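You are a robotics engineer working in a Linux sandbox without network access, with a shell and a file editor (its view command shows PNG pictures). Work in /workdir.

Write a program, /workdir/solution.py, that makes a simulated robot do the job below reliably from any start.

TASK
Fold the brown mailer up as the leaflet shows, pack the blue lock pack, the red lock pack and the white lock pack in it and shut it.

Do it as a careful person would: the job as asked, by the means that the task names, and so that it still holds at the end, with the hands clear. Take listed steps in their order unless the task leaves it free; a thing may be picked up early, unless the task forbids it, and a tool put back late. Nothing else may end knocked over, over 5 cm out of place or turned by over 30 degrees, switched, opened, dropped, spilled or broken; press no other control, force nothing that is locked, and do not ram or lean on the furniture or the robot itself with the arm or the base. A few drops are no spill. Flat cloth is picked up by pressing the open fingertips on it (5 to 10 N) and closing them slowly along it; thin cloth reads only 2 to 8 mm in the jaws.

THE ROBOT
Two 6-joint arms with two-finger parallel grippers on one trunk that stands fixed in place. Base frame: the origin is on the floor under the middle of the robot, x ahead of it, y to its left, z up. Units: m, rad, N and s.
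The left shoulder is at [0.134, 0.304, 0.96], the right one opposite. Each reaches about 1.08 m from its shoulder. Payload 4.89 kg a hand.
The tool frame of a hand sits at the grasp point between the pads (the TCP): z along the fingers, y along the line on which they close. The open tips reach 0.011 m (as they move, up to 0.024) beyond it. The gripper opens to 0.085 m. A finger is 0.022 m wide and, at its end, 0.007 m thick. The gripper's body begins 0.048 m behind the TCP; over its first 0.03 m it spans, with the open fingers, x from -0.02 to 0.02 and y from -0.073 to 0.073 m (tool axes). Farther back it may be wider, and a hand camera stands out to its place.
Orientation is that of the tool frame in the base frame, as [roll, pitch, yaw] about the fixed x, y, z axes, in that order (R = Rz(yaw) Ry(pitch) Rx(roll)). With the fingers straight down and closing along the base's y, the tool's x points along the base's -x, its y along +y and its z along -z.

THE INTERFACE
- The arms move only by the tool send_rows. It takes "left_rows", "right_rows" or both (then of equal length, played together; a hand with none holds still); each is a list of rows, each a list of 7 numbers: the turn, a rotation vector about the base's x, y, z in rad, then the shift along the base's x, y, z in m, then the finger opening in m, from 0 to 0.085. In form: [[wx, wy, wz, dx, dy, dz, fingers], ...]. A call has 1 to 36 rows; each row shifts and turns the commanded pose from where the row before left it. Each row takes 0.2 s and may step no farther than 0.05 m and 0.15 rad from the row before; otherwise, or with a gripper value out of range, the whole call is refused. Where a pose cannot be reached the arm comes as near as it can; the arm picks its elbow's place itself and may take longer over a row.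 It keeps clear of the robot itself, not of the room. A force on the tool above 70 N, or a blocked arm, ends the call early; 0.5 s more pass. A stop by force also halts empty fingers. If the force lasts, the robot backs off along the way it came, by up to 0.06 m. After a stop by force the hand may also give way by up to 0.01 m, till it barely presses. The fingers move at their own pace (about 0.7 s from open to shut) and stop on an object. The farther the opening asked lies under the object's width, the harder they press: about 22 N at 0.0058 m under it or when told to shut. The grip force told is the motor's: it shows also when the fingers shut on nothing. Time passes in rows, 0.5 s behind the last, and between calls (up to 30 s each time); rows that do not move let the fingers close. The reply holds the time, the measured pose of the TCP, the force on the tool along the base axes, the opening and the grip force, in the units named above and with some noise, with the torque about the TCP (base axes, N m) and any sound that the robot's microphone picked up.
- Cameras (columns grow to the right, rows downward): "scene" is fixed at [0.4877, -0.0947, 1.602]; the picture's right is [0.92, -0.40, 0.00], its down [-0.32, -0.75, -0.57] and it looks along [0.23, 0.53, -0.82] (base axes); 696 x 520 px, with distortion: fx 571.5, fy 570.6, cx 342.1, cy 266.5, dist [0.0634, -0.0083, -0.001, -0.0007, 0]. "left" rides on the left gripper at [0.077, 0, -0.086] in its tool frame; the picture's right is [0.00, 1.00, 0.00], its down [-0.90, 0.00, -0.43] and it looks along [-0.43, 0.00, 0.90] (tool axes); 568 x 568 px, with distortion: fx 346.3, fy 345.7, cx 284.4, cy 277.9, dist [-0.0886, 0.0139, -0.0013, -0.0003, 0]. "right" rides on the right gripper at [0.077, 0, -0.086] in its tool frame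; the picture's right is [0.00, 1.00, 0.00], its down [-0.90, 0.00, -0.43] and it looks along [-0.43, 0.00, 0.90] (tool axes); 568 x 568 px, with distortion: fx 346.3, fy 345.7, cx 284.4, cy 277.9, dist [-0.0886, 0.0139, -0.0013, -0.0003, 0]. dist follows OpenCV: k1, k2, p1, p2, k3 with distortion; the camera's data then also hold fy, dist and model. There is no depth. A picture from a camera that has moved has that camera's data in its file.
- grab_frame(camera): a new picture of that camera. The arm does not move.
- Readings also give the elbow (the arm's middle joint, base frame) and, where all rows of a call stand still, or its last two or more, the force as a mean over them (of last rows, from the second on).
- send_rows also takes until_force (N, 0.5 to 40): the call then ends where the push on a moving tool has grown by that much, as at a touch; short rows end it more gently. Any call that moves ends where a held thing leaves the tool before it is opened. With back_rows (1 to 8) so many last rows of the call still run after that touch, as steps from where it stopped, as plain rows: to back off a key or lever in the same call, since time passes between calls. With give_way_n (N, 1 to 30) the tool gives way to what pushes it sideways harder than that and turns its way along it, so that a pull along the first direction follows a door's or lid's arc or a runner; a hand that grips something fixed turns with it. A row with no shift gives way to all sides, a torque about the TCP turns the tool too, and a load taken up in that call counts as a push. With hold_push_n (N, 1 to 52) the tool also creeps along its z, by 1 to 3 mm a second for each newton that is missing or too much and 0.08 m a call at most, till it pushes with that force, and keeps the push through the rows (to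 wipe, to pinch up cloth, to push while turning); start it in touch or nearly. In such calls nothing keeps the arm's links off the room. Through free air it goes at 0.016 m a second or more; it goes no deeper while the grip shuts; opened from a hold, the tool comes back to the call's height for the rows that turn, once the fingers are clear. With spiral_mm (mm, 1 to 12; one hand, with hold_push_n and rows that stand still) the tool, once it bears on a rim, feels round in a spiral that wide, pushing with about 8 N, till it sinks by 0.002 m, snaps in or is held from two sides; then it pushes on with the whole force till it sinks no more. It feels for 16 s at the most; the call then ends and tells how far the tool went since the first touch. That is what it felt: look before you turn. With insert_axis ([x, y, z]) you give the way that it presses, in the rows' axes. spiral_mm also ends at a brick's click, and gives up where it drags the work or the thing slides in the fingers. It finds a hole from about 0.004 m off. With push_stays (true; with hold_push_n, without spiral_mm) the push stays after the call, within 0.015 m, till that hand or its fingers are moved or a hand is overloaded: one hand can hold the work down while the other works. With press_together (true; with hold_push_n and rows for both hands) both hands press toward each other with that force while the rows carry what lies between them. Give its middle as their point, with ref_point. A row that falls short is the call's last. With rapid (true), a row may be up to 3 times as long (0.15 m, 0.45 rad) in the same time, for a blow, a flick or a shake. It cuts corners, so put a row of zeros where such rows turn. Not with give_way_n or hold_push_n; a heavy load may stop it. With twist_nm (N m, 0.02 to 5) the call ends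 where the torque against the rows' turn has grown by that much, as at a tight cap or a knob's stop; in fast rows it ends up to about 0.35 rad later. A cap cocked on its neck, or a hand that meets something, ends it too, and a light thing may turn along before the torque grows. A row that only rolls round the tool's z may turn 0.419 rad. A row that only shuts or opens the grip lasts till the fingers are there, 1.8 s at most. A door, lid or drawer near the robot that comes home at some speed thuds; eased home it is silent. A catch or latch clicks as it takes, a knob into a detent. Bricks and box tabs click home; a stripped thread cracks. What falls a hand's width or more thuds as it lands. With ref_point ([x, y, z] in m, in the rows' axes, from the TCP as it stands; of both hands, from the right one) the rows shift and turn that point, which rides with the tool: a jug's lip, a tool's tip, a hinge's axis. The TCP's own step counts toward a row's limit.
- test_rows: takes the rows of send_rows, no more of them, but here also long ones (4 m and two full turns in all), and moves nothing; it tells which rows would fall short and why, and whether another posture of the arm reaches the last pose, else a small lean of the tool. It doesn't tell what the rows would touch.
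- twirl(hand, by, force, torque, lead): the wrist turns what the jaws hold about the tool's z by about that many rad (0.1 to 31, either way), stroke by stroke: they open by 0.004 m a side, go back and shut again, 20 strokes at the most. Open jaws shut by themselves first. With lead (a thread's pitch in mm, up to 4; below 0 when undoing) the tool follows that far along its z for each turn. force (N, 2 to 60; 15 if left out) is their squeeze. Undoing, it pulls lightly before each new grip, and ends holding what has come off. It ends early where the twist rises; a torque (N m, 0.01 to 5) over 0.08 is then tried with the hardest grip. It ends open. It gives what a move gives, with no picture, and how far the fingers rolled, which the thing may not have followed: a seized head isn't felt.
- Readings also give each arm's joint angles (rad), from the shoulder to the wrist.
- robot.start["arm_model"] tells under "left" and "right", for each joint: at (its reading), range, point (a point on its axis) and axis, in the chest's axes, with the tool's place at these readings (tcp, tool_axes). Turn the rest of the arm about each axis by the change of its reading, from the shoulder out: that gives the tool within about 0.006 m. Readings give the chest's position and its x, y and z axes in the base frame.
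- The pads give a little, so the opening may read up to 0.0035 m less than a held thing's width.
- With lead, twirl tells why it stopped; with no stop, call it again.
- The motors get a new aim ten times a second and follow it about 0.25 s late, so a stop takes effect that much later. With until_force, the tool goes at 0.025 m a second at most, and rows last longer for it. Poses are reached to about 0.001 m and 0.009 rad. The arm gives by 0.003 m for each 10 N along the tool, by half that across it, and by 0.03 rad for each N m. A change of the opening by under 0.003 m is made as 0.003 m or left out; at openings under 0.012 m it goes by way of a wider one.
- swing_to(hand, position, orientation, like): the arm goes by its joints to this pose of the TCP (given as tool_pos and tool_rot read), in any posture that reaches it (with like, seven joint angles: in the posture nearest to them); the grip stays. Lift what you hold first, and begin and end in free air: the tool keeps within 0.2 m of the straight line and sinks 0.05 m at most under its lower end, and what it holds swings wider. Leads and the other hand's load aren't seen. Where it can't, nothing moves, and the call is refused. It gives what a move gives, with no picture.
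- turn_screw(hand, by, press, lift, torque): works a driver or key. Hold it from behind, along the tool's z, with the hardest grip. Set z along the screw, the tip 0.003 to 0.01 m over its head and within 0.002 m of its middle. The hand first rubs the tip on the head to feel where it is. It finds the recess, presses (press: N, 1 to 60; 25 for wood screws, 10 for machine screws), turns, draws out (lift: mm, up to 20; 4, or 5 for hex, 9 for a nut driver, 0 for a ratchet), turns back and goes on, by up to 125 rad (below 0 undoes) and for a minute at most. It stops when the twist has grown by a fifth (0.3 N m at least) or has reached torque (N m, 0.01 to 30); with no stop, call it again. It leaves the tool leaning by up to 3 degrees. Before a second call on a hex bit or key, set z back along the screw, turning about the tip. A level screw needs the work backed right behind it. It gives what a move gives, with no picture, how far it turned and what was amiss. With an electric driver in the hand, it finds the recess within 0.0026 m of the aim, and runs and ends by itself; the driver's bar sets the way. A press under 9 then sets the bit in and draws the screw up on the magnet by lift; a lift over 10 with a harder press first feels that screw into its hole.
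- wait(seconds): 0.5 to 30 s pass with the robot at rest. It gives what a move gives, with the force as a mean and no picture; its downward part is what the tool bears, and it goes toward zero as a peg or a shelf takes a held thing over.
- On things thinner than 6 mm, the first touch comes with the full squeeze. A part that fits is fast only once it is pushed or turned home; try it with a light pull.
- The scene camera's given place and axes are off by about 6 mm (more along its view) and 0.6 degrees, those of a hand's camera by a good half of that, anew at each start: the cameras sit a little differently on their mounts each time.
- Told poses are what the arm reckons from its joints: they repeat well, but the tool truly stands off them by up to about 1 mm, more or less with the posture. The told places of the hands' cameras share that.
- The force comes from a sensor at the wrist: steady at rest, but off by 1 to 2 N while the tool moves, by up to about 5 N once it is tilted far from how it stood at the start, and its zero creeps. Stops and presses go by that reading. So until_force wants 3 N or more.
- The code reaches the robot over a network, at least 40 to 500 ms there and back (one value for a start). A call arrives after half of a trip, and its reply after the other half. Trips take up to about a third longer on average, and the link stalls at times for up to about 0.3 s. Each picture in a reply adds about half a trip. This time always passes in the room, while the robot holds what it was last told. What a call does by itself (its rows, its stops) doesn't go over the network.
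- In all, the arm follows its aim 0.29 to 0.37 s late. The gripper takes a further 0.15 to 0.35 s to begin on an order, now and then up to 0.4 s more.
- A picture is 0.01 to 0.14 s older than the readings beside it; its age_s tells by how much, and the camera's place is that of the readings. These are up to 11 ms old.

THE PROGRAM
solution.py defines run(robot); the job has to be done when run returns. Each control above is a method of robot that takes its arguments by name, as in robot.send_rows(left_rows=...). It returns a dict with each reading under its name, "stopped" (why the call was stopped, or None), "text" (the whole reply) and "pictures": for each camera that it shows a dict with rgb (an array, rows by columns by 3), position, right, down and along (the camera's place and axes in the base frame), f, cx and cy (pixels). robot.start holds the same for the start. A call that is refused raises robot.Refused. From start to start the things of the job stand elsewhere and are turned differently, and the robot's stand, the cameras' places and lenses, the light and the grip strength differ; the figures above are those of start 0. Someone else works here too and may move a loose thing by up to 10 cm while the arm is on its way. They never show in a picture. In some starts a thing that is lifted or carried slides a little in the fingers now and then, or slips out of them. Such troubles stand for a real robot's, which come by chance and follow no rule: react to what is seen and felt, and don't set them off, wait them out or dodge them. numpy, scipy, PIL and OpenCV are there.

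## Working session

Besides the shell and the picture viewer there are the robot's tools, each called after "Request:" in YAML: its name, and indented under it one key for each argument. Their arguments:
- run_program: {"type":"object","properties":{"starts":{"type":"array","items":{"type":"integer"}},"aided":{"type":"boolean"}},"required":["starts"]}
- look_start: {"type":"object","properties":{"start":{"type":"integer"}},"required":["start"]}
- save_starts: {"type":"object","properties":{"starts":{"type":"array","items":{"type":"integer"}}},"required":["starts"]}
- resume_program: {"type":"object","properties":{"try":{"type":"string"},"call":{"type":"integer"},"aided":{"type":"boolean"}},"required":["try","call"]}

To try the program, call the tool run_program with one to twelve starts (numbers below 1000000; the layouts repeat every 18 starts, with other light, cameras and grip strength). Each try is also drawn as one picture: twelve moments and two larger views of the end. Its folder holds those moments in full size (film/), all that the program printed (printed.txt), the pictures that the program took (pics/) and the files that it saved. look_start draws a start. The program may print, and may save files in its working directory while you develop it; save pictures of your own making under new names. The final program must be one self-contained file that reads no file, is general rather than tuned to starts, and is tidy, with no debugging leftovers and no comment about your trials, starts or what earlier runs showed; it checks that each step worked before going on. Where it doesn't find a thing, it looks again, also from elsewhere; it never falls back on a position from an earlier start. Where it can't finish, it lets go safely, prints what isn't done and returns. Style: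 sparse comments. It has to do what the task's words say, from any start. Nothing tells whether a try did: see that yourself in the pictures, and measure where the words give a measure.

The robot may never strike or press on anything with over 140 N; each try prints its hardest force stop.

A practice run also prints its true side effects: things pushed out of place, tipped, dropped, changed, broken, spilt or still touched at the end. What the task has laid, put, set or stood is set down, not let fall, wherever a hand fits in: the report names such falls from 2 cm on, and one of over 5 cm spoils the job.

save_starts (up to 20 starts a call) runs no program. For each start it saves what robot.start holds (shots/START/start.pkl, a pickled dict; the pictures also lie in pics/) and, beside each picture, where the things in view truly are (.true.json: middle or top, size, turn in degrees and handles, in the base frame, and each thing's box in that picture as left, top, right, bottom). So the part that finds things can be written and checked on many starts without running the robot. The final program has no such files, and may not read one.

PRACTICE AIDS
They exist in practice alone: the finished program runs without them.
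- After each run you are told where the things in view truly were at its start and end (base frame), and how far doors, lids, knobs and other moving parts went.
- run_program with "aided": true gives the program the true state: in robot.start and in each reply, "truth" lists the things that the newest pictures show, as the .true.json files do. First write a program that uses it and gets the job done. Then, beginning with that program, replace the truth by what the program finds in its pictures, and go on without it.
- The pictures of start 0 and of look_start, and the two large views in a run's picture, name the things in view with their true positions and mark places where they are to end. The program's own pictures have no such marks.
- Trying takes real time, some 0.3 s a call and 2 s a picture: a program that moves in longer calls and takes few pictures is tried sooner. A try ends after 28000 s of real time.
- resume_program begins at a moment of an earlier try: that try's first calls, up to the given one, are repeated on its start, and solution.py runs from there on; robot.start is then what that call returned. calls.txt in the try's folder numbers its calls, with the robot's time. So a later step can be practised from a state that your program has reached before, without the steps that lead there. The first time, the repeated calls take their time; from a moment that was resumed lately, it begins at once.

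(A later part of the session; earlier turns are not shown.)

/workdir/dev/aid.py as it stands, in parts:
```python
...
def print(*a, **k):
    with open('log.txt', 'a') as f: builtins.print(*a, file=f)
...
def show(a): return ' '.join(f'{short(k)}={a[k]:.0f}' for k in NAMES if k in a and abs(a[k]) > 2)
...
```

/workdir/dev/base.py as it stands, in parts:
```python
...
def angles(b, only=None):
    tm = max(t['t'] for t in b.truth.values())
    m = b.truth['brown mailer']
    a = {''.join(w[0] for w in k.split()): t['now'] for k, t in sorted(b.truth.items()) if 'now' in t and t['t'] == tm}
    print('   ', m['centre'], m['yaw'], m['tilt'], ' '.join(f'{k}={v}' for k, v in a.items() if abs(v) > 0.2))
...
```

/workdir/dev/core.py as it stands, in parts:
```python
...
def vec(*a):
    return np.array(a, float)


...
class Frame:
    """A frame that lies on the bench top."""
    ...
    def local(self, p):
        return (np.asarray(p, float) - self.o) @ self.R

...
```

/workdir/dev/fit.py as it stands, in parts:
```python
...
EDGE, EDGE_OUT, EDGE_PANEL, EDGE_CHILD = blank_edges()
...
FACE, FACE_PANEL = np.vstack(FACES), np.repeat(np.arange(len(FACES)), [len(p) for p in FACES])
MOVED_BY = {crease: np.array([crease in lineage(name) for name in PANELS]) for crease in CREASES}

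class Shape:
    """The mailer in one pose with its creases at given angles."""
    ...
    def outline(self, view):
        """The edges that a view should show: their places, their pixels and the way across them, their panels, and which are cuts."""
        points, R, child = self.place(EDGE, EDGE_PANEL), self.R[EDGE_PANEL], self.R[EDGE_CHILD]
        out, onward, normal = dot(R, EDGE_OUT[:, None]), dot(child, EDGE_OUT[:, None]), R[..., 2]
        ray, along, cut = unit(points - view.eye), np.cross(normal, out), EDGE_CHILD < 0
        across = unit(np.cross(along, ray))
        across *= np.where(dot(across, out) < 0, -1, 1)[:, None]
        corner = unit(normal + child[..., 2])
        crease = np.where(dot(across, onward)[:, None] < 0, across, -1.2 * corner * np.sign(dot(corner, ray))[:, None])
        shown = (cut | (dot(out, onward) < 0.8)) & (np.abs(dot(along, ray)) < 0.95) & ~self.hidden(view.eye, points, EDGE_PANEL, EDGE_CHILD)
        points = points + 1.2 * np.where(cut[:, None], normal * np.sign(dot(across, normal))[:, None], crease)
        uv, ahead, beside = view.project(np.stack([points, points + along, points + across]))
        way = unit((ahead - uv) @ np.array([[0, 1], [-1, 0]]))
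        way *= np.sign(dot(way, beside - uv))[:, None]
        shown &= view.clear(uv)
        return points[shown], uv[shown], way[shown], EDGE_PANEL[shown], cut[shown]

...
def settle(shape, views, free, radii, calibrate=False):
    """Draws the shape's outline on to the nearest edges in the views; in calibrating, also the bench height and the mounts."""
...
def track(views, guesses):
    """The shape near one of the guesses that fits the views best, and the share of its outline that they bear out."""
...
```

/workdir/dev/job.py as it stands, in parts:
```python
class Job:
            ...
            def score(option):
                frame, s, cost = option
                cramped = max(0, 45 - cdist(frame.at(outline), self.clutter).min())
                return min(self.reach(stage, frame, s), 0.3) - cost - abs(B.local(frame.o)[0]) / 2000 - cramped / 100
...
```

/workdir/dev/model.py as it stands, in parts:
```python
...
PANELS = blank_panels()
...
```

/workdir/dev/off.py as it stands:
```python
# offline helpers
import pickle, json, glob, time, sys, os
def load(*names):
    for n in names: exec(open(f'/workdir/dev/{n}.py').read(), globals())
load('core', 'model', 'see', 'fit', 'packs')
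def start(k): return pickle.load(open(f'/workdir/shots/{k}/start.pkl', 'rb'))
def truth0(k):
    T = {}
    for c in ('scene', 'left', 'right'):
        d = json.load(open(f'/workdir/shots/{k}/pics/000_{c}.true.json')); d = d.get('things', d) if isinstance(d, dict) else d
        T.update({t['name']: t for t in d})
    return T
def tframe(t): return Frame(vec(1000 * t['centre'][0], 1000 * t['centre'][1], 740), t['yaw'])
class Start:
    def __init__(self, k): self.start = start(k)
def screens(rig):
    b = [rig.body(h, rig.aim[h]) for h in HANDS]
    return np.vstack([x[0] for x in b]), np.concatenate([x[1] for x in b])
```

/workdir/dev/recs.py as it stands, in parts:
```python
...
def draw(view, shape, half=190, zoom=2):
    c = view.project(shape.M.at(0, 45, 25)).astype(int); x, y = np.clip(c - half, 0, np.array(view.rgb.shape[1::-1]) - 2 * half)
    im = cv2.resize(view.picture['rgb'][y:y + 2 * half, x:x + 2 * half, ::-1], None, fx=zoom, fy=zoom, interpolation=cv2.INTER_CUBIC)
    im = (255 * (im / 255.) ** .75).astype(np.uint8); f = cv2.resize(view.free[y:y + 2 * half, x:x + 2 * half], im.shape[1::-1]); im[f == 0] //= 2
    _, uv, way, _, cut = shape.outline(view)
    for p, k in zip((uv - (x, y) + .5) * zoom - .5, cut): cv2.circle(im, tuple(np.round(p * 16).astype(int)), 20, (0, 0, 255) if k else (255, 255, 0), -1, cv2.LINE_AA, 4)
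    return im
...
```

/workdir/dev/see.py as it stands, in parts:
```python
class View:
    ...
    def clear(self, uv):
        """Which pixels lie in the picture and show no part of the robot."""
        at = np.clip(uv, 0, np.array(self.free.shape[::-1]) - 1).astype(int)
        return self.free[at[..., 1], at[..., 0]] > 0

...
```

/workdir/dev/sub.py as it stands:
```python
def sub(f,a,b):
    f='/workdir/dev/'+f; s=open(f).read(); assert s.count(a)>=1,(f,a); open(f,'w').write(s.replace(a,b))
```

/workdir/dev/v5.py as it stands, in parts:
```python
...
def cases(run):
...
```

```bash
cd /workdir/dev && cat v17.py recs.py r_aided.py; sed -n 1,144p aid.py; ls /workdir/runs | tail -14
```

```text
# v17.py run:n ... -> overlay of truth (top) and tracker (bottom) for records with their own mounts
exec(open('/workdir/dev/recs.py').read())
def case(key):
    run,n=key.split(':'); r=rec(glob.glob(f'/workdir/runs/{run}/rec{int(n):03d}.pkl')[0]); st=fancy(r['state']); V=rec_views(r,st['mounts'])[:2]; M,a,T=rec_truth(r)
    G=Shape(st['M'],st['angles']); return V,G,Shape(Frame(vec(*M.o[:2],st['M'].o[2]),M.yaw),{**G.angles,**a})
if __name__=='__main__':
    ims=[]
    for key in sys.argv[1:]:
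        V,G,T=case(key); S,q=track(V,[G]); T2,q2=settle(T,V,[],(3,2,2))
        print(key,'guess',round(G.score(V)),'track',round(S.score(V)),round(q,2),show(S.angles),'| true',round(T2.score(V)),round(q2,2),show(T.angles))
        ims+=[np.hstack([draw(v,X,200,2) for v in V]) for X in (T2,S)]
    cv2.imwrite('m0.png',np.vstack(ims[:2]))
# recorded looks
exec(open('/workdir/dev/off.py').read()); load('poses', 'job')
_src = open('/workdir/dev/aid.py').read(); _p = print; exec(_src[:_src.index('_track, _settle')]); print = _p
class FakeRig(Rig):
    def __init__(self, base): self.base = base
def rec_views(r, mounts=None):
    rig, out = FakeRig(r['base']), []
    for cam, pic, raw, truth in r['views']:
        b = [rig.body(h, fancy(raw[h])) for h in HANDS]
        v = View(pic, cam, (mounts or {}).get(cam, np.zeros(6)), (np.vstack([x[0] for x in b]), np.concatenate([x[1] for x in b]))); v.truth = truth; v.hands = {h: fancy(raw[h]) for h in HANDS}; out.append(v)
    return out
def recs(run): return sorted(glob.glob(f'/workdir/runs/{run}/rec*.pkl'))
def rec(f): return pickle.load(open(f, 'rb'))
def rec_truth(r):
    T = {}
    for v in r['views']: T.update(v[3])
    return (tframe(T['brown mailer']) if 'brown mailer' in T else None), {k: T[v]['now'] for k, v in NAMES.items() if v in T}, T
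def draw(view, shape, half=190, zoom=2):
    c = view.project(shape.M.at(0, 45, 25)).astype(int); x, y = np.clip(c - half, 0, np.array(view.rgb.shape[1::-1]) - 2 * half)
    im = cv2.resize(view.picture['rgb'][y:y + 2 * half, x:x + 2 * half, ::-1], None, fx=zoom, fy=zoom, interpolation=cv2.INTER_CUBIC)
    im = (255 * (im / 255.) ** .75).astype(np.uint8); f = cv2.resize(view.free[y:y + 2 * half, x:x + 2 * half], im.shape[1::-1]); im[f == 0] //= 2
    _, uv, way, _, cut = shape.outline(view)
    for p, k in zip((uv - (x, y) + .5) * zoom - .5, cut): cv2.circle(im, tuple(np.round(p * 16).astype(int)), 20, (0, 0, 255) if k else (255, 255, 0), -1, cv2.LINE_AA, 4)
    return im
RUNS = [d.split('/')[-1] for d in sorted(glob.glob('/workdir/runs/03[568]_*'))]
def calibrated(run):
    r = rec(f'/workdir/runs/{run}/rec002.pkl'); mounts = {c: np.zeros(6) for c in ('left', 'right', 'scene')}
    V = rec_views(r, mounts); M = rec_truth(r)[0]
    S, q = settle(Shape(M, {}), V, [], (14, 8, 5, 3, 2, 2), True)
    return S, q, mounts, M, V
def run(robot):
    job = Logged(Spy(robot))
    try: job.survey(); job.work(); builtins.print('DONE')
    except Trouble as t: job.withdraw(); builtins.print('FAILED', t, job.label, job.robot.calls)


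# ---- development harness (never part of the final program) ----
import pickle, base64, traceback, builtins
def print(*a, **k):
    with open('log.txt', 'a') as f: builtins.print(*a, file=f)
NAMES = {'front': 'front wall', 'back': 'back wall', 'lid': 'lid', 'tuck': 'tuck flap'}
for _s, _n in ((-1, 'left '), (1, 'right ')):
    NAMES.update({(k, _s): _n + v for k, v in {'front ear': 'front ear', 'back ear': 'back ear', 'wing': 'lid wing', 'outer': 'outer wall', 'top': 'wall top', 'inner': 'inner wall'}.items()})
def short(k): return k[:2] if isinstance(k, str) else 'LR'[k[1] > 0] + ''.join(w[0] for w in k[0].split())
def show(a): return ' '.join(f'{short(k)}={a[k]:.0f}' for k in NAMES if k in a and abs(a[k]) > 2)
def tframe(t): return Frame(vec(1000 * t['centre'][0], 1000 * t['centre'][1], 740), t['yaw'])
def tpack(t, z=740): return Pack(vec(1000 * t['centre'][0], 1000 * t['centre'][1], z), t['yaw'], 22 if 60 < t['tilt'] < 120 else 34)
class Spy:
    def __init__(self, robot, calls=0):
        self.robot, self.start, self.Refused, self.calls, self.truth, self.fresh = robot, robot.start, robot.Refused, calls, {}, {}
        self.take(robot.start)
    def loud(self): return False
    def take(self, rep):
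        tr = rep.get('truth')
        if isinstance(tr, dict): tr = tr.get('things', tr)
        self.newest = {t['name'].replace('brown mailer ', ''): t for t in tr or []}
        self.truth.update(self.newest); self.fresh.update(self.newest)
    def __getattr__(self, name):
        def call(**k):
            rep = getattr(self.robot, name)(**k); self.calls += 1
            if name == 'grab_frame': self.take(rep)
            else:
                odd = [l for l in rep['text'].split('\n') if l.startswith('heard')]
                odd += [l[:170] for l in rep['text'].split('\n') if 'out of reach' in l]
                if odd or rep['stopped'] and ('left the tool' not in rep['stopped'] or self.loud()): print(f"   [{self.calls}]", (rep['stopped'] or '').replace('stopped in ', '').replace('the force on the tool changed by as much as was asked', 'touch')[:50], *odd)
            return rep
        return call
def plain(v):
    if isinstance(v, Pack): return ('K', v.o.tolist(), v.yaw, v.width)
    if isinstance(v, (list, set)): return list(v)
    if isinstance(v, Frame): return ('F', v.o.tolist(), v.yaw)
    if isinstance(v, Pose): return ('P', v.tip.tolist(), v.R.tolist(), v.gap)
    if isinstance(v, np.ndarray): return ('A', np.round(v, 3).tolist())
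    if isinstance(v, dict): return {k: plain(x) for k, x in v.items()}
    return v
def fancy(v):
    if isinstance(v, tuple) and v and v[0] == 'K': return Pack(*v[1:])
    if isinstance(v, tuple) and v and v[0] == 'F': return Frame(v[1], v[2])
    if isinstance(v, tuple) and v and v[0] == 'P': return Pose(v[1], np.array(v[2]), v[3])
    if isinstance(v, tuple) and v and v[0] == 'A': return np.array(v[1])
    if isinstance(v, dict): return {k: fancy(x) for k, x in v.items()}
    return v
_track, _settle, QUAL = track, settle, []
def track(views, guesses):
    S, q = _track(views, guesses); QUAL.append(round(q, 2)); return S, q
def settle(*a, **k):
    S, q = _settle(*a, **k); settle.q = q; return S, q
class Logged(Job):
    count, label, shown, snaps = 0, '', {}, []
    def __init__(self, robot):
        Job.__init__(self, robot); robot.loud = lambda: self.rig.carrying
    def snap(self, camera):
        v = Job.snap(self, camera); v.truth = self.robot.newest
        v.raw = {h: plain(self.rig.measured(h)) for h in HANDS}; self.snaps = self.snaps + [v]
        return v
    def state(self):
        d = {k: v for k, v in vars(self).items() if k not in ('rig', 'robot', 'snaps', 'seen') and not callable(v)}
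        d['aim'], d['bench'], d['calls'] = self.rig.aim, self.rig.bench, self.robot.calls
        return plain(d)
    def restore(self, d):
        d = fancy(d); self.rig.aim, self.rig.bench, self.robot.calls = d.pop('aim'), d.pop('bench'), d.pop('calls')
        d['angles'] = {**self.angles, **d['angles']}; d.setdefault('clutter', vec(0, 0, 0)[None]); vars(self).update(d); self.tries = Counter(d.get('tries', {})); self.locked, self.passed = set(self.locked), set(self.passed); self.seen = Shape(self.M, dict(self.angles)); self.expect({})
    def record(self, kind, views, state=None, **more):
        self.count += 1
        pickle.dump(dict(kind=kind, label=self.label, state=state or self.state(), truth=dict(self.robot.fresh), base=self.rig.base, **more,
                         views=[(v.camera, v.picture, v.raw, v.truth) for v in views]), open(f'rec{self.count:03d}.pkl', 'wb'))
    def true_state(self):
        T = self.robot.fresh
        return (tframe(T['brown mailer']) if 'brown mailer' in T else None), {k: T[v]['now'] for k, v in NAMES.items() if v in T}
    def keep(self):
        pickle.dump(self.state(), open(f'state{self.robot.calls:04d}.pkl', 'wb'))
    def calibrate(self):
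        self.snaps = []
        try: return Job.calibrate(self)
        finally:
            self.record('first', self.snaps[:1]); self.record('calibrate', self.snaps[-8:]); M = self.true_state()[0]
            print('calibrate', len(self.snaps), round(settle.q, 2), round(self.rig.bench, 1), M and self.M and np.round(M.local(self.M.o)[:2], 1))
    def survey(self):
        Job.survey(self); self.record('packs', self.snaps[-10:]); self.keep()
    def look(self):
        before, M0, self.snaps, self.robot.fresh, QUAL[:] = self.state(), self.M, [], {}, []
        try: Job.look(self)
        finally: self.record('follow', self.snaps, before)
        M, a = self.true_state(); d = M0.local(self.M.o); new = {k: v for k, v in self.angles.items() if abs(v - self.shown.get(k, 0)) > 4}; self.shown = {**self.shown, **new}
        line = f"[{self.robot.calls} t={self.rig.last['time']:.0f} r{self.count}] {self.label}: B{np.round(self.B.local(self.M.o)[:2])} {wrap(self.M.yaw - self.B.yaw):.0f} off({d[0]:.0f},{d[1]:.0f},{wrap(self.M.yaw - M0.yaw):.0f}) q{QUAL} {show(new)}"
        if M and (norm((M.o - self.M.o)[:2]) > 2.2 or abs(wrap(M.yaw - self.M.yaw)) > 1.2): line += f' POSE ERR {np.round(M.local(self.M.o)[:2], 1)} {wrap(self.M.yaw - M.yaw):.1f}'
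        e = {k: self.angles.get(k, 0) - v for k, v in a.items()}
        for k in in_sight(self.angles):
            if k in e and abs(e[k] + (e.get(('top', k[1]), 0) if k[0] == 'inner' else 0)) > (3.5 if k in ('front', 'back', 'lid') else 7): line += f' ERR {short(k)}={a[k]:.0f}{e[k]:+.0f}'
        if self.label.startswith('pack'): line += ' ' + ' '.join(f'{c[0]}{np.round(self.M.local(self.packs[c].o)[:2])}' for c in self.packed)
        if self.label.startswith('shut'): line += ' true ' + show({k: v for k, v in a.items() if k in ('lid', 'tuck', 'back')})
        print(line); self.keep()
    def confirm(self):
        self.snaps = []
        try: Job.confirm(self)
        finally:
            b = [v.bare_at(Shape(self.M, self.angles).place(FACE, FACE_PANEL), 7) for v in self.snaps]
            if sum(x.sum() for x in b) > 3: print('   confirm', [(int(x.sum()), len(x)) for x in b]); self.record('confirm', self.snaps)
    def sight_pack(self, c, views, middle, half):
        old = self.packs.get(c); ok = Job.sight_pack(self, c, views, middle, half); P = self.packs.get(c); t = [v.truth[c + ' lock pack'] for v in views if c + ' lock pack' in v.truth]
        if not ok: print(f'   [{self.robot.calls}] {c} not sighted within {half} in {len(views)} views'); self.record('pack', views, colour=c)
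        elif t and (norm((tpack(t[-1]).o - P.o)[:2]) > 4.5 or tpack(t[-1]).width != P.width): print(f'   [{self.robot.calls}] {c} PACK ERR', np.round(tpack(t[-1]).local(P.o)[:2]), P.width, t[-1]['tilt']); self.record('pack', views, colour=c)
        elif old and norm(old.o - P.o) > 16 and half != 60: print(f'   [{self.robot.calls}] {c} found {norm(old.o - P.o):.0f} mm away')
        return ok
    def choose_places(self):
        Job.choose_places(self); edge = self.B
        print('edge', round(edge.o @ edge.R[:, 1], 1), round(edge.yaw, 2), [round(F.o @ edge.R[:, 0]) for F in (edge, self.S, self.F[-1], self.F[1], self.G)], round(wrap(self.G.yaw - edge.yaw)), self.lid_side, self.near)
_travel = Rig.travel
def travel(self, h, goal):
    a = self.apart(h, goal)
    if a < 5: print(f'   apart {a:.0f}')
    return _travel(self, h, goal)
Rig.travel = travel
def tagged(cls, name):
    f = getattr(cls, name)
    def g(self, *a):
        label = self.label = name + ''.join(f' {x}' for x in a if isinstance(x, (int, str)))
        try: return f(self, *a)
        finally: self.label = label
    setattr(cls, name, g)
for _n in 'drag carry fold_wall fold_ears square_back roll_side lock_side fold_wing fold_tuck shut pack move_aside'.split(): tagged(Logged, _n)
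def peek(job, tag, h, *cams):
    job.robot.fresh = {}
    for c in cams or (h, 'scene'): job.snap(c)
    M, a = job.true_state(); rig = job.rig
    print(' ', tag, show({k: v for k, v in a.items() if k in WATCH}), 'M', np.round(job.M.local(M.o)[:2]) if M else None, round(wrap(M.yaw - job.M.yaw)) if M else '', 'F', np.round(rig.force(h) @ job.M.R, 1), 'err', np.round((rig.measured(h, rig.aim[h].gap).tip - rig.aim[h].tip) @ job.M.R, 1), f'gap {rig.gap(h):.1f}')
WATCH = ('lid', 'tuck', 'back', ('wing', 1), ('wing', -1))
def resumed(robot, cls=None):
    job = (cls or Logged)(Spy(robot)); job.restore(STATE); return job
def watched(job, every=1):
    go = job.rig.go
    def g(h, *poses, **o):
        n = len(poses)
        for i in range(0, n, max(5, n // 3) if n > 6 else n):
            go(h, *poses[i:i + (max(5, n // 3) if n > 6 else n)], **{**o, 'rest': max(2, o.get('rest', 0))})
            if o.get('step', 45) <= 20 or n > 3 and o.get('swing') != 8.5: peek(job, f'{h[0]}{n}', h)
    job.rig.go = g
    return go
048_start60
049_start60
050_start57
050_start59
050_start62
050_start64
050_start66
050_start67
050_start68
050_start71
050_start72
050_start73
050_start78
050_start88
```

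View /workdir/start0/pics/000_scene.png

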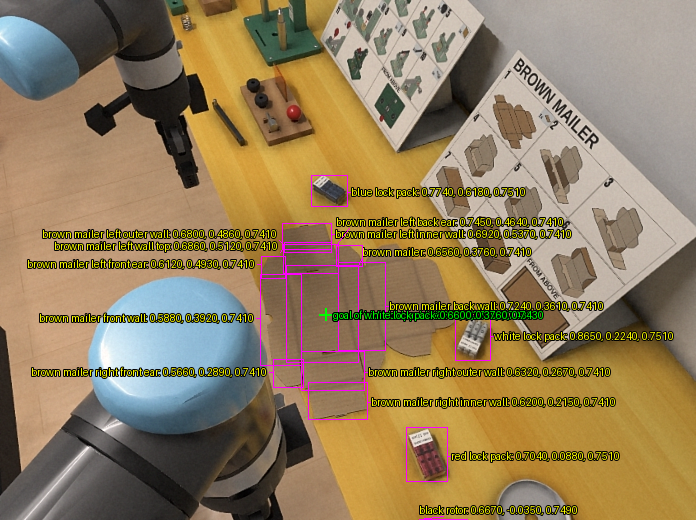

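```bash
cd /workdir/dev && grep -h "shut" /workdir/runs/050_start*/log.txt | cut -c1-220 | head -40; for d in /workdir/runs/050_start*; do echo $d $(ls $d/rec*.pkl | tail -1); done
```

```text
[470 t=1148 r22] shut: B[17. 62.] 1 off(-1,1,-0) q[0.71] ba=96 li=83 tu=90 Li=97 ERR li=92-9 ERR Li=85+12 true li=92
[466 t=1105 r22] shut: B[38. 63.] -2 off(-1,1,0) q[0.75] fr=85 ba=97 li=85 tu=89 Ri=103 ERR li=92-6 ERR Li=84+19 ERR Ri=85+18 true li=92
[448 t=1211 r21] shut: B[-2. 64.] 5 off(0,1,0) q[0.68] ba=96 li=84 tu=90 ERR li=92-8 ERR Li=85+11 true li=92
[459 t=1206 r22] shut: B[-1. 62.] 0 off(-0,1,-0) q[0.73] ba=97 li=85 tu=89 Li=103 ERR li=92-6 ERR Li=85+19 true li=92
[482 t=1221 r23] shut: B[-2. 66.] -0 off(-1,1,0) q[0.7] fr=85 ba=96 li=83 tu=90 ERR li=92-8 true li=92
[503 t=1391 r26] shut: B[40. 75.] 14 off(0,0,0) q[0.73] li=89 tu=84 Lt=62 Rfe=83 Rbe=79 Ri=74 ERR Li=85+5 ERR Ri=85-11 true ba=91 li=92 tu=88
[459 t=1237 r21] shut: B[40. 62.] 4 off(-1,0,-0) q[0.78] li=92 tu=89 Lt=85 Li=92 Ri=97 ERR Ri=85+11 true li=92
[461 t=1124 r21] shut: B[21. 62.] -2 off(0,1,0) q[0.72] ba=95 li=83 tu=90 ERR ba=91+4 ERR li=92-9 ERR Li=85+19 true ba=91 li=92 tu=88
[557 t=1496 r28] shut: B[38. 75.] 17 off(-0,1,-0) q[0.75] li=89 tu=84 Lt=62 Ri=76 ERR Li=84+5 ERR Ri=85-9 true ba=91 li=92 tu=88
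[450 t=1137 r22] shut: B[ 1. 63.] 1 off(0,1,-0) q[0.71] ba=96 li=83 tu=90 Li=96 ERR li=92-9 ERR Li=85+11 true li=92
[465 t=1081 r23] shut: B[ 2. 63.] -2 off(1,1,0) q[0.73] ba=95 li=83 tu=90 ERR li=92-9 ERR Li=85+11 true li=92
/workdir/runs/050_start57 /workdir/runs/050_start57/rec022.pkl
/workdir/runs/050_start59 /workdir/runs/050_start59/rec022.pkl
/workdir/runs/050_start62 /workdir/runs/050_start62/rec021.pkl
/workdir/runs/050_start64 /workdir/runs/050_start64/rec022.pkl
/workdir/runs/050_start66 /workdir/runs/050_start66/rec023.pkl
/workdir/runs/050_start67 /workdir/runs/050_start67/rec010.pkl
/workdir/runs/050_start68 /workdir/runs/050_start68/rec030.pkl
/workdir/runs/050_start71 /workdir/runs/050_start71/rec021.pkl
/workdir/runs/050_start72 /workdir/runs/050_start72/rec021.pkl
/workdir/runs/050_start73 /workdir/runs/050_start73/rec032.pkl
/workdir/runs/050_start78 /workdir/runs/050_start78/rec022.pkl
/workdir/runs/050_start88 /workdir/runs/050_start88/rec023.pkl
```

```bash
cd /workdir/dev && export OMP_NUM_THREADS=1 OPENBLAS_NUM_THREADS=1; time python3 v17.py 050_start62:21 050_start57:22 050_start59:22 050_start64:22 050_start66:23 050_start68:26 050_start71:21 050_start72:21 050_start73:28 050_start78:22 050_start88:23 | cut -c1-260
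```

```text
050_start62:21 guess 266 track 339 0.65 fr=85 ba=95 li=84 tu=90 Lfe=89 Lbe=89 Lw=96 Lo=91 Lt=92 Li=96 Rfe=89 Rbe=89 Rw=92 Ro=90 Rt=92 Ri=84 | true 246 0.66 fr=90 ba=90 li=92 tu=89 Lfe=89 Lbe=89 Lw=93 Lo=89 Lt=94 Li=85 Rfe=90 Rbe=89 Rw=94 Ro=89 Rt=94 Ri=85
050_start57:22 guess 255 track 305 0.7 fr=86 ba=96 li=83 tu=90 Lfe=89 Lbe=89 Lw=98 Lo=90 Lt=92 Li=93 Rfe=89 Rbe=89 Rw=94 Ro=91 Rt=92 Ri=85 | true 263 0.73 fr=90 ba=90 li=92 tu=89 Lfe=89 Lbe=89 Lw=98 Lo=89 Lt=94 Li=85 Rfe=90 Rbe=89 Rw=95 Ro=89 Rt=94 Ri=85
050_start59:22 guess 254 track 312 0.74 fr=85 ba=96 li=83 tu=90 Lfe=89 Lbe=89 Lw=94 Lo=90 Lt=85 Li=103 Rfe=89 Rbe=89 Rw=94 Ro=90 Rt=85 Ri=89 | true 245 0.73 fr=90 ba=90 li=92 tu=89 Lfe=89 Lbe=89 Lw=94 Lo=89 Lt=95 Li=84 Rfe=90 Rbe=89 Rw=96 Ro=89 Rt=94 Ri=85
050_start64:22 guess 269 track 316 0.73 fr=86 ba=96 li=82 tu=90 Lfe=89 Lbe=89 Lw=97 Lo=90 Lt=85 Li=97 Rfe=89 Rbe=89 Rw=95 Ro=90 Rt=92 Ri=85 | true 272 0.75 fr=89 ba=90 li=92 tu=89 Lfe=89 Lbe=89 Lw=98 Lo=89 Lt=94 Li=85 Rfe=89 Rbe=89 Rw=96 Ro=89 Rt=94 Ri=85
050_start66:23 guess 254 track 299 0.7 fr=85 ba=96 li=83 tu=90 Lfe=89 Lbe=89 Lw=97 Lo=90 Lt=92 Li=87 Rfe=89 Rbe=89 Rw=93 Ro=91 Rt=92 Ri=85 | true 247 0.73 fr=90 ba=90 li=92 tu=89 Lfe=89 Lbe=89 Lw=97 Lo=89 Lt=94 Li=85 Rfe=89 Rbe=89 Rw=94 Ro=89 Rt=94 Ri=85
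050_start68:26 guess 278 track 309 0.66 fr=89 ba=95 li=83 tu=89 Lfe=89 Lbe=89 Lw=96 Lo=91 Lt=92 Li=91 Rfe=89 Rbe=89 Rw=97 Ro=90 Rt=92 Ri=87 | true 297 0.74 fr=89 ba=91 li=92 tu=88 Lfe=89 Lbe=89 Lw=96 Lo=89 Lt=94 Li=85 Rfe=89 Rbe=89 Rw=98 Ro=89 Rt=94 Ri=85
050_start71:21 guess 265 track 291 0.77 fr=86 ba=91 li=91 tu=89 Lfe=89 Lbe=89 Lw=93 Lo=90 Lt=92 Li=86 Rfe=89 Rbe=89 Rw=96 Ro=90 Rt=92 Ri=85 | true 277 0.73 fr=90 ba=90 li=92 tu=89 Lfe=89 Lbe=89 Lw=94 Lo=89 Lt=94 Li=85 Rfe=90 Rbe=89 Rw=98 Ro=89 Rt=94 Ri=85
050_start72:21 guess 263 track 314 0.73 fr=87 ba=95 li=83 tu=90 Lfe=89 Lbe=89 Lw=95 Lo=90 Lt=85 Li=100 Rfe=89 Rbe=89 Rw=96 Ro=91 Rt=92 Ri=84 | true 266 0.8 fr=89 ba=91 li=92 tu=88 Lfe=89 Lbe=89 Lw=94 Lo=89 Lt=94 Li=85 Rfe=89 Rbe=89 Rw=98 Ro=89 Rt=94 Ri=85
050_start73:28 guess 295 track 290 0.65 fr=87 ba=96 li=82 tu=89 Lfe=89 Lbe=89 Lw=98 Lo=90 Lt=92 Li=93 Rfe=89 Rbe=89 Rw=93 Ro=90 Rt=92 Ri=89 | true 293 0.74 fr=89 ba=91 li=92 tu=88 Lfe=89 Lbe=89 Lw=97 Lo=89 Lt=95 Li=84 Rfe=89 Rbe=89 Rw=94 Ro=89 Rt=94 Ri=85
050_start78:22 guess 266 track 312 0.71 fr=87 ba=96 li=83 tu=90 Lfe=89 Lbe=89 Lw=93 Lo=90 Lt=92 Li=86 Rfe=89 Rbe=89 Rw=90 Ro=90 Rt=92 Ri=84 | true 270 0.75 fr=89 ba=90 li=92 tu=89 Lfe=89 Lbe=89 Lw=95 Lo=89 Lt=94 Li=85 Rfe=89 Rbe=89 Rw=91 Ro=89 Rt=94 Ri=85
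050_start88:23 guess 271 track 315 0.72 fr=87 ba=95 li=83 tu=90 Lfe=89 Lbe=89 Lw=94 Lo=90 Lt=92 Li=93 Rfe=89 Rbe=89 Rw=97 Ro=90 Rt=85 Ri=89 | true 274 0.78 fr=89 ba=90 li=92 tu=89 Lfe=89 Lbe=89 Lw=94 Lo=89 Lt=94 Li=85 Rfe=89 Rbe=89 Rw=98 Ro=89 Rt=94 Ri=85
real	0m30.115s
user	0m29.201s
sys	0m0.277s
```

View /workdir/dev/m0.png

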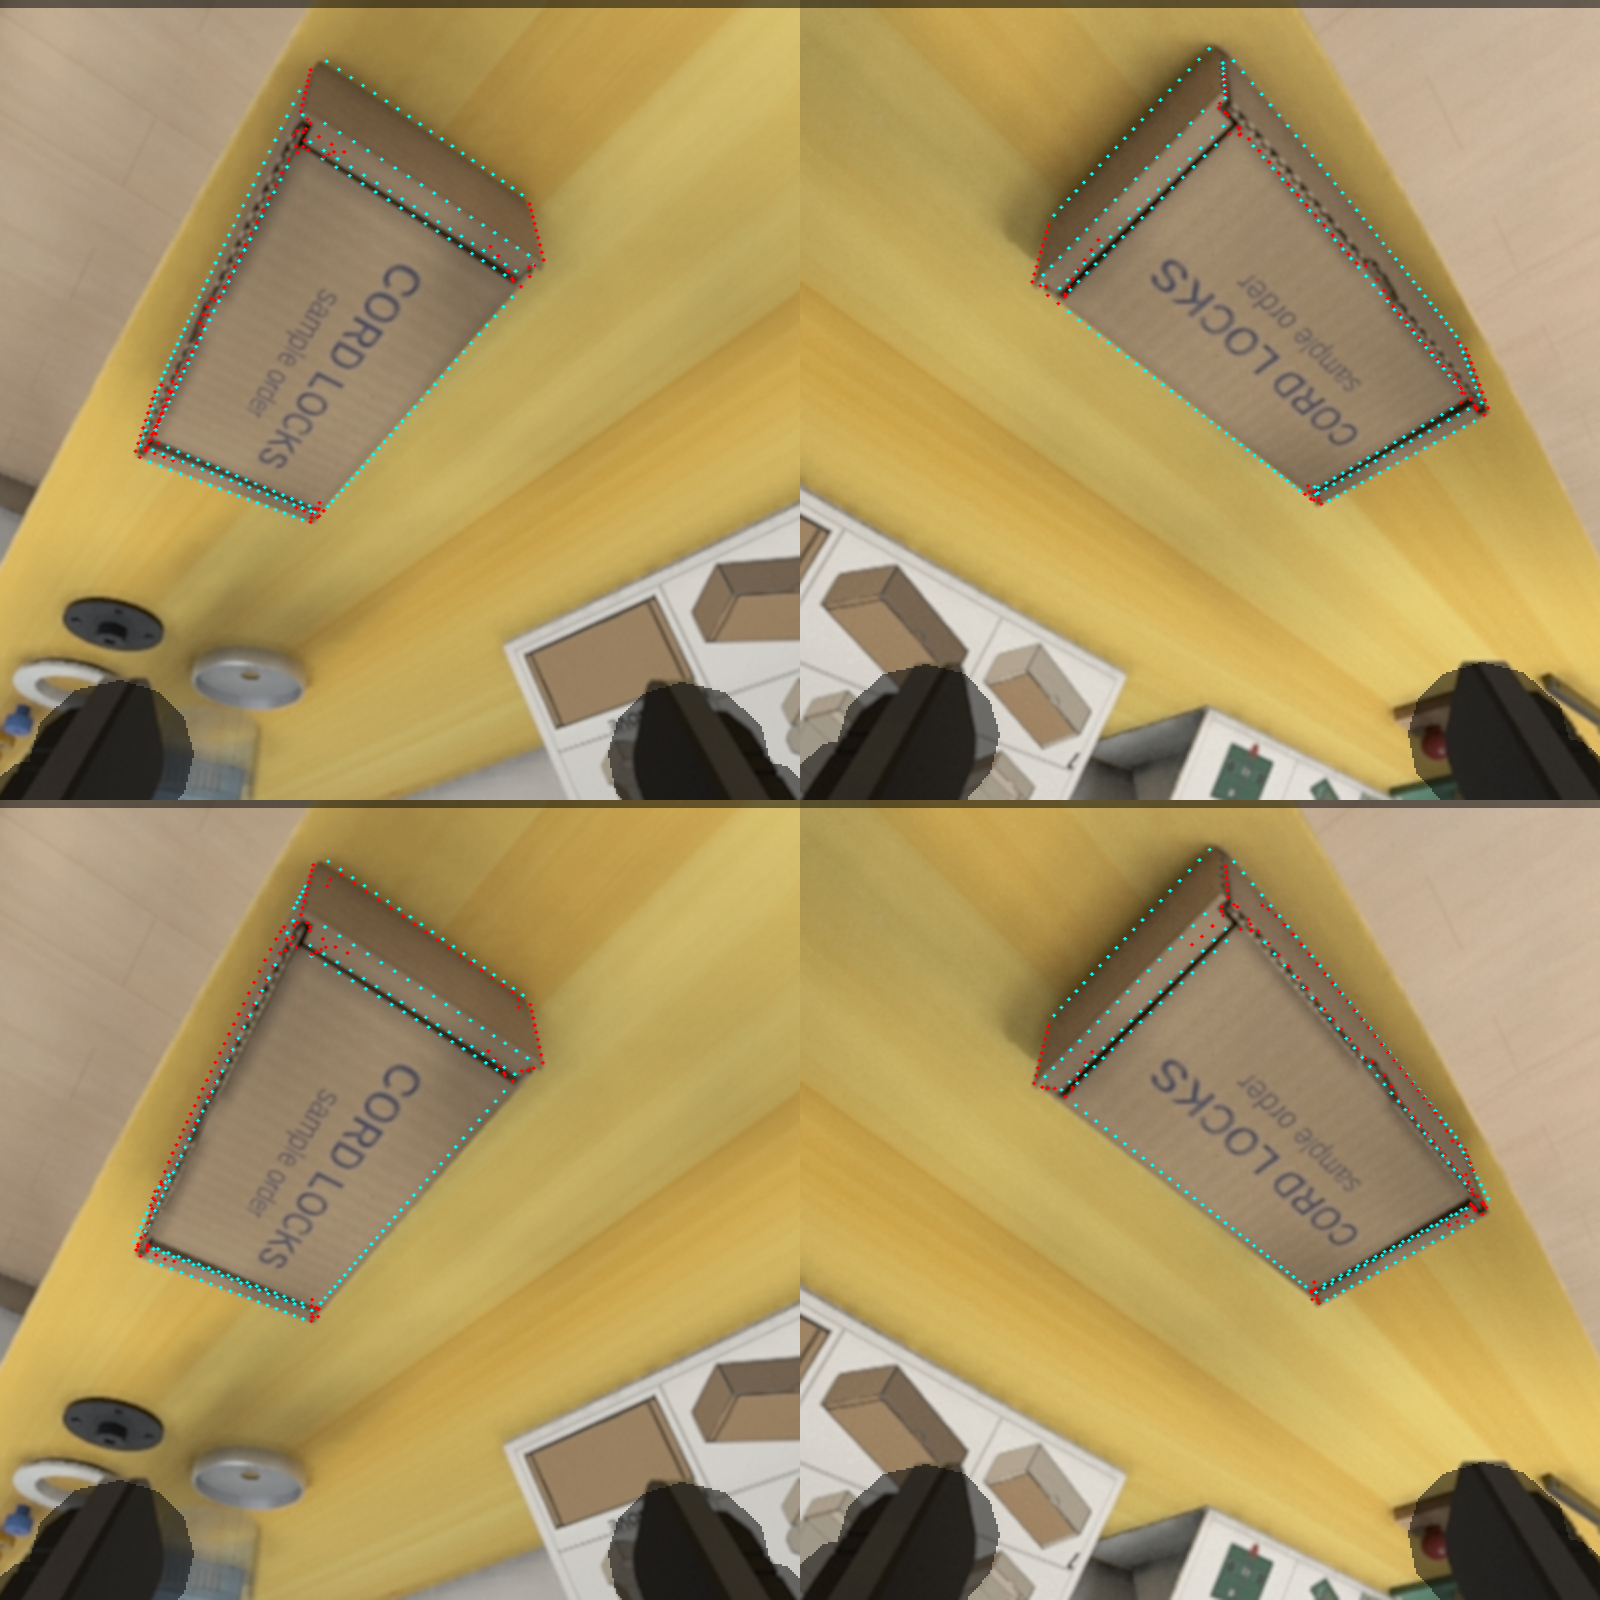

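```bash
cd /workdir/dev && export OMP_NUM_THREADS=1 OPENBLAS_NUM_THREADS=1
python3 - <<'E'
from sub import sub
sub('fit.py', """        shown &= view.clear(uv)
""", """        shown &= view.clear(uv) & ~(INSIDE[EDGE_PANEL] & (self.angles.get('lid', 0) > 75))
""")
sub('fit.py', """MOVED_BY = {""", """INSIDE = np.array([name == 'tuck' or name[0] in ('wing', 'front ear', 'back ear', 'inner') for name in PANELS])
MOVED_BY = {""")
E
time python3 v17.py 050_start62:21 050_start57:22 050_start59:22 050_start64:22 050_start66:23 050_start68:26 050_start71:21 050_start72:21 050_start73:28 050_start78:22 050_start88:23 | sed -e 's/Lfe.*| true/| true/' -e 's/Lfe.*//'; grep -h "shut" /workdir/runs/04*_start*/log.txt | cut -c1-200 | head -20
```

```text
050_start62:21 guess 230 track 255 0.78 fr=85 ba=92 li=91 tu=89 | true 230 0.69 fr=90 ba=90 li=92 tu=89 
050_start57:22 guess 238 track 252 0.81 fr=86 ba=92 li=90 tu=89 | true 242 0.77 fr=90 ba=90 li=92 tu=89 
050_start59:22 guess 220 track 236 0.75 fr=82 ba=92 li=91 tu=89 | true 227 0.76 fr=90 ba=90 li=92 tu=89 
050_start64:22 guess 253 track 259 0.86 fr=86 ba=92 li=90 tu=89 | true 252 0.78 fr=89 ba=90 li=92 tu=89 
050_start66:23 guess 236 track 247 0.81 fr=85 ba=92 li=90 tu=89 | true 231 0.77 fr=90 ba=90 li=92 tu=89 
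050_start68:26 guess 255 track 275 0.76 fr=89 ba=92 li=90 tu=89 | true 275 0.78 fr=89 ba=91 li=92 tu=88 
050_start71:21 guess 249 track 262 0.83 fr=86 ba=92 li=91 tu=89 | true 254 0.77 fr=90 ba=90 li=92 tu=89 
050_start72:21 guess 250 track 258 0.89 fr=87 ba=92 li=90 tu=89 | true 254 0.84 fr=89 ba=91 li=92 tu=88 
050_start73:28 guess 268 track 267 0.78 fr=89 ba=92 li=90 tu=89 | true 270 0.78 fr=89 ba=91 li=92 tu=88 
050_start78:22 guess 254 track 263 0.83 fr=87 ba=92 li=91 tu=89 | true 253 0.8 fr=89 ba=90 li=92 tu=89 
050_start88:23 guess 254 track 260 0.87 fr=87 ba=92 li=91 tu=89 | true 257 0.81 fr=89 ba=90 li=92 tu=89 
[515 t=1080 r45] shut: B[37. 66.] -2 off(-3,5,-1) tilt=0 li=55 tu=-43
[520 t=1080 r45] shut: B[37. 64.] -0 off(-3,3,1) tilt=0 fr=89 ba=91 li=92 tu=88
[507 t=1383 r36] shut: B[41. 82.] 21 off(5,7,3) q[0.77] li=91 tu=89 true li=91 tu=89
[434 t=1121 r24] shut: B[-1. 62.] -2 off(1,1,0) q[0.75] ba=96 li=85 tu=89 ERR li=92-7 ERR Li=85+18 true li=92
[524 t=1276 r43] shut: B[-1. 76.] 15 off(-0,1,-0) q[0.69] li=87 tu=84 Lt=85 Li=92 Rfe=80 Rbe=80 Rt=85 Ri=93 ERR li=92-5 true li=92
real	0m15.776s
user	0m15.517s
sys	0m0.206s
```

```bash
cd /workdir/dev && export OMP_NUM_THREADS=1 OPENBLAS_NUM_THREADS=1; cat v5.py; grep -H "shut" /workdir/runs/0[34]*_start*/log.txt | cut -c15-170 | head -40
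```

```text
exec(open('/workdir/dev/recs.py').read())
from multiprocessing import Pool
cv2.setNumThreads(1)
MO = pickle.load(open('mounts.pkl','rb'))
ALL = {**{r: r for r in MO}, '040_start43': '038_start43', '041_start43': '038_start43', **{f'04{i}_start39': '038_start39' for i in range(2,7)}, '037_start29': '036_start29'}
def cases(run):
    mo, z = MO[ALL[run]]; before = None
    for f in recs(run):
        r = rec(f)
        if r['kind'] != 'follow': continue
        M, a, T = rec_truth(r); st = fancy(r['state']); lift = lambda F: Frame(vec(*F.o[:2], z), F.yaw)
        guess = Shape(lift(st['M']), {k: float(v) for k, v in st['angles'].items()})
        if M is None: M = st['M']
        yield f, r, rec_views(r, mo)[:2], [guess] + ([before] if before else []), M, a
        before = Shape(lift(M), {**st['angles'], **a})
def one(run):
    out = []
    for f, r, V, G, M, a in cases(run):
        t = time.time(); S, q = track(V, G); t = time.time() - t
        out.append(dict(run=run, n=int(f[-7:-4]), label=r['label'], d=M.local(S.M.o)[:2], yaw=wrap(S.M.yaw - M.yaw), err={k: S.angles.get(k, 0) - v for k, v in a.items()}, true=a, q=q, score=S.score(V), ts=Shape(Frame(vec(*M.o[:2], S.M.o[2]), M.yaw), {**G[0].angles, **a}).score(V), t=t, S=(plain(S.M), S.angles)))
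    return out
def line(o): return f"{o['run']} {o['n']} {o['label']}: d{np.round(o['d'],1)} {o['yaw']:.1f} q{o['q']:.2f} s{o['score']:.0f}/{o['ts']:.0f} " + ' '.join(f"{short(k)}={o['true'][k]:.0f}{v:+.0f}" for k, v in o['err'].items() if k[0] != 'top' and abs(v + (o['err'].get(('top', k[1]), 0) if k[0] == 'inner' else 0)) > (3.5 if k in ('front','back','lid') else 7))
if __name__ == '__main__':
    runs = [r for r in ALL if any(r.startswith(a) for a in sys.argv[1:]) and os.path.isdir('/workdir/runs/' + r)]
    with Pool(2) as p: R = sum(p.map(one, runs, 1), [])
    pickle.dump(R, open('v5.pkl', 'wb'))
    for o in R:
        if norm(o['d']) > 2.5 or abs(o['yaw']) > 1.3 or '=' in line(o) or o['q'] < .6: print(line(o))
    print(len(R), 'time', np.mean([o['t'] for o in R]), 'q', np.percentile([o['q'] for o in R], [0, 5, 50]))
036_start28/log.txt:[446 t=1059 r25] shut: B[-0. 61.] -2 off(-0,1,0) tilt=0 fr=89 ba=91 li=92 tu=88 Lw=94
036_start31/log.txt:[540 t=1064 r32] shut: B[-2. 69.] 15 off(0,1,0) tilt=0 fr=89 ba=91 li=92 tu=88
038_start40/log.txt:shut the lid: the tuck flap does not go in
038_start40/log.txt:[532 t=1214 r51] shut: B[-33.  50.] 15 off(-33,-6,8) tilt=0 fr=90 li=12 tu=93
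038_start40/log.txt:[583 t=1334 r54] shut: B[-1. 74.] 6 off(-1,0,0) tilt=0 ba=91 li=68 tu=102
038_start40/log.txt:[620 t=1419 r56] shut: B[-1. 75.] 7 off(0,1,1) tilt=0 
038_start40/log.txt:[656 t=1501 r58] shut: B[-2. 75.] 7 off(-1,0,0) tilt=0 
038_start41/log.txt:[520 t=1150 r49] shut: B[23. 53.] 5 off(3,-8,-1) tilt=0 fr=90 ba=91 li=45 tu=84
038_start41/log.txt:[555 t=1226 r51] shut: B[23. 54.] 5 off(0,1,0) tilt=0 li=80 tu=98
038_start41/log.txt:[591 t=1305 r53] shut: B[22. 54.] 5 off(-1,0,0) tilt=0 
038_start41/log.txt:[627 t=1384 r55] shut: B[22. 54.] 5 off(0,0,0) tilt=0 
038_start43/log.txt:[480 t=1069 r45] shut: B[28. 26.] 17 off(-11,-35,18) tilt=0 fr=90 ba=91 li=19 tu=103
038_start43/log.txt:[529 t=1184 r48] shut: B[44. 77.] 2 off(1,3,0) tilt=0 li=49
038_start43/log.txt:[565 t=1262 r50] shut: B[44. 77.] 2 off(0,0,0) tilt=0 ba=91 li=56
038_start43/log.txt:[601 t=1340 r52] shut: B[43. 80.] 1 off(-1,3,-1) tilt=0 
038_start47/log.txt:[545 t=1277 r51] shut: B[-1. 76.] 16 off(1,3,-1) tilt=0 fr=89 ba=91 li=92 tu=88 Lw=95
038_start50/log.txt:shut the lid: the left hand found nothing to press on
038_start50/log.txt:[512 t=1244 r49] shut: B[21. 73.] 14 off(0,0,0) tilt=? 
038_start50/log.txt:shut the lid: the left hand found nothing to press on
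038_start50/log.txt:[530 t=1286 r50] shut: B[21. 73.] 14 off(0,0,0) tilt=? 
038_start50/log.txt:shut the lid: the left hand found nothing to press on
038_start50/log.txt:[548 t=1329 r51] shut: B[21. 73.] 14 off(0,0,0) tilt=? 
038_start50/log.txt:shut the lid: the left hand found nothing to press on
038_start50/log.txt:[566 t=1372 r52] shut: B[21. 73.] 14 off(0,0,0) tilt=? 
038_start52/log.txt:[520 t=1275 r49] shut: B[ 3. 64.] -2 off(2,3,0) tilt=0 fr=89 ba=91 li=92 tu=88
040_start43/log.txt:[515 t=1080 r45] shut: B[37. 66.] -2 off(-3,5,-1) tilt=0 li=55 tu=-43
041_start43/log.txt:[520 t=1080 r45] shut: B[37. 64.] -0 off(-3,3,1) tilt=0 fr=89 ba=91 li=92 tu=88
047_start55/log.txt:[507 t=1383 r36] shut: B[41. 82.] 21 off(5,7,3) q[0.77] li=91 tu=89 true li=91 tu=89
047_start56/log.txt:[434 t=1121 r24] shut: B[-1. 62.] -2 off(1,1,0) q[0.75] ba=96 li=85 tu=89 ERR li=92-7 ERR Li=85+18 true li=92
047_start65/log.txt:[524 t=1276 r43] shut: B[-1. 76.] 15 off(-0,1,-0) q[0.69] li=87 tu=84 Lt=85 Li=92 Rfe=80 Rbe=80 Rt=85 Ri=93 ERR li=92-5 true li=92
```

```bash
cd /workdir/dev && export OMP_NUM_THREADS=1 OPENBLAS_NUM_THREADS=1; cat > v19.py <<'E'
exec(open('/workdir/dev/v5.py').read().split("if __name__")[0])
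for run in ['038_start40','038_start41','038_start43','040_start43','036_start28','038_start52']:
    for f, r, V, G, M, a in cases(run):
        if not r['label'].startswith('shut'): continue
        S, q = track(V, G)
        print(run, f[-7:-4], f"q{q:.2f}", 'guess', round(G[0].angles['lid']), 'got', *(round(S.angles[k]) for k in ('back','lid','tuck')), 'true', *(round(a.get(k,-1)) for k in ('back','lid','tuck')), np.round(M.local(S.M.o)[:2]))
E
python3 v19.py
```

```text
038_start40 051 q0.30 guess -24 got 90 -19 128 true 90 12 93 [  1. -45.]
038_start40 054 q0.71 guess 91 got 91 68 99 true 91 68 102 [0. 1.]
038_start40 056 q0.69 guess 91 got 91 68 99 true 91 69 102 [-0.  0.]
038_start40 058 q0.70 guess 91 got 91 68 99 true 91 69 102 [0. 1.]
038_start41 049 q0.84 guess 91 got 91 45 78 true 91 45 84 [ 1. -0.]
038_start41 051 q0.82 guess 91 got 91 79 90 true 91 80 98 [ 0. -1.]
038_start41 053 q0.83 guess 91 got 91 80 90 true 91 81 97 [ 1. -0.]
038_start41 055 q0.84 guess 91 got 91 80 90 true 91 80 97 [ 1. -0.]
038_start43 045 q0.75 guess 91 got 91 19 100 true 91 19 103 [0. 0.]
038_start43 048 q0.86 guess 91 got 90 49 100 true 89 49 103 [-1. -0.]
038_start43 050 q0.79 guess 91 got 91 55 100 true 91 56 103 [-1.  1.]
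038_start43 052 q0.84 guess 91 got 91 55 100 true 91 56 103 [-0.  0.]
040_start43 045 q0.84 guess 91 got 90 55 -42 true 90 55 -43 [-0. -0.]
036_start28 025 q0.68 guess 91 got 91 81 90 true 91 92 88 [-1.  1.]
038_start52 049 q0.62 guess 91 got 91 73 90 true 91 92 88 [-1. -1.]
```

```bash
cd /workdir/dev && export OMP_NUM_THREADS=1 OPENBLAS_NUM_THREADS=1; cat > v20.py <<'E'
exec(open('/workdir/dev/v5.py').read().split("if __name__")[0])
ims=[]
for run in ['036_start28','038_start52']:
    for f, r, V, G, M, a in cases(run):
        if not r['label'].startswith('shut'): continue
        S, q = track(V, G); T,q2=settle(Shape(Frame(vec(*M.o[:2],S.M.o[2]),M.yaw),{**G[0].angles,**a}),V,[],(3,2,2))
        print(show(G[0].angles)); print(show(S.angles), q, S.score(V)); print(show(T.angles), q2, T.score(V))
        print([ (l, round(Shape(T.M,{**T.angles,'lid':l}).score(V))) for l in range(60,97,3)])
        ims.append(np.hstack([draw(v,X,130,1.6) for X in (T,S) for v in V]))
cv2.imwrite('m0.png',np.vstack(ims))
E
python3 v20.py
```

```text
fr=87 ba=91 li=91 tu=89 Lfe=89 Lbe=89 Lw=97 Lo=89 Lt=94 Li=85 Rfe=89 Rbe=89 Rw=98 Ro=89 Rt=94 Ri=85
fr=82 ba=91 li=81 tu=90 Lfe=89 Lbe=89 Lw=97 Lo=90 Lt=94 Li=85 Rfe=89 Rbe=89 Rw=98 Ro=90 Rt=94 Ri=85 0.6785079928952042 202.20241571406797
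fr=89 ba=91 li=92 tu=88 Lfe=89 Lbe=89 Lw=94 Lo=89 Lt=94 Li=85 Rfe=90 Rbe=89 Rw=98 Ro=89 Rt=94 Ri=85 0.8096026490066225 248.80287579916092
[(60, 143), (63, 157), (66, 172), (69, 179), (72, 201), (75, 208), (78, 172), (81, 191), (84, 219), (87, 241), (90, 248), (93, 250), (96, 240)]
fr=87 ba=91 li=91 tu=89 Lfe=89 Lbe=89 Lw=94 Lo=89 Lt=94 Li=85 Rfe=89 Rbe=89 Rw=98 Ro=89 Rt=94 Ri=85
fr=87 ba=91 li=73 tu=90 Lfe=89 Lbe=89 Lw=94 Lo=89 Lt=94 Li=85 Rfe=89 Rbe=89 Rw=98 Ro=89 Rt=94 Ri=85 0.6221889055472264 252.74084160029733
fr=89 ba=91 li=92 tu=88 Lfe=89 Lbe=89 Lw=94 Lo=89 Lt=94 Li=85 Rfe=89 Rbe=89 Rw=98 Ro=89 Rt=94 Ri=85 0.7880794701986755 257.0856220743847
[(60, 125), (63, 142), (66, 168), (69, 175), (72, 200), (75, 217), (78, 172), (81, 199), (84, 220), (87, 243), (90, 255), (93, 257), (96, 251)]
```

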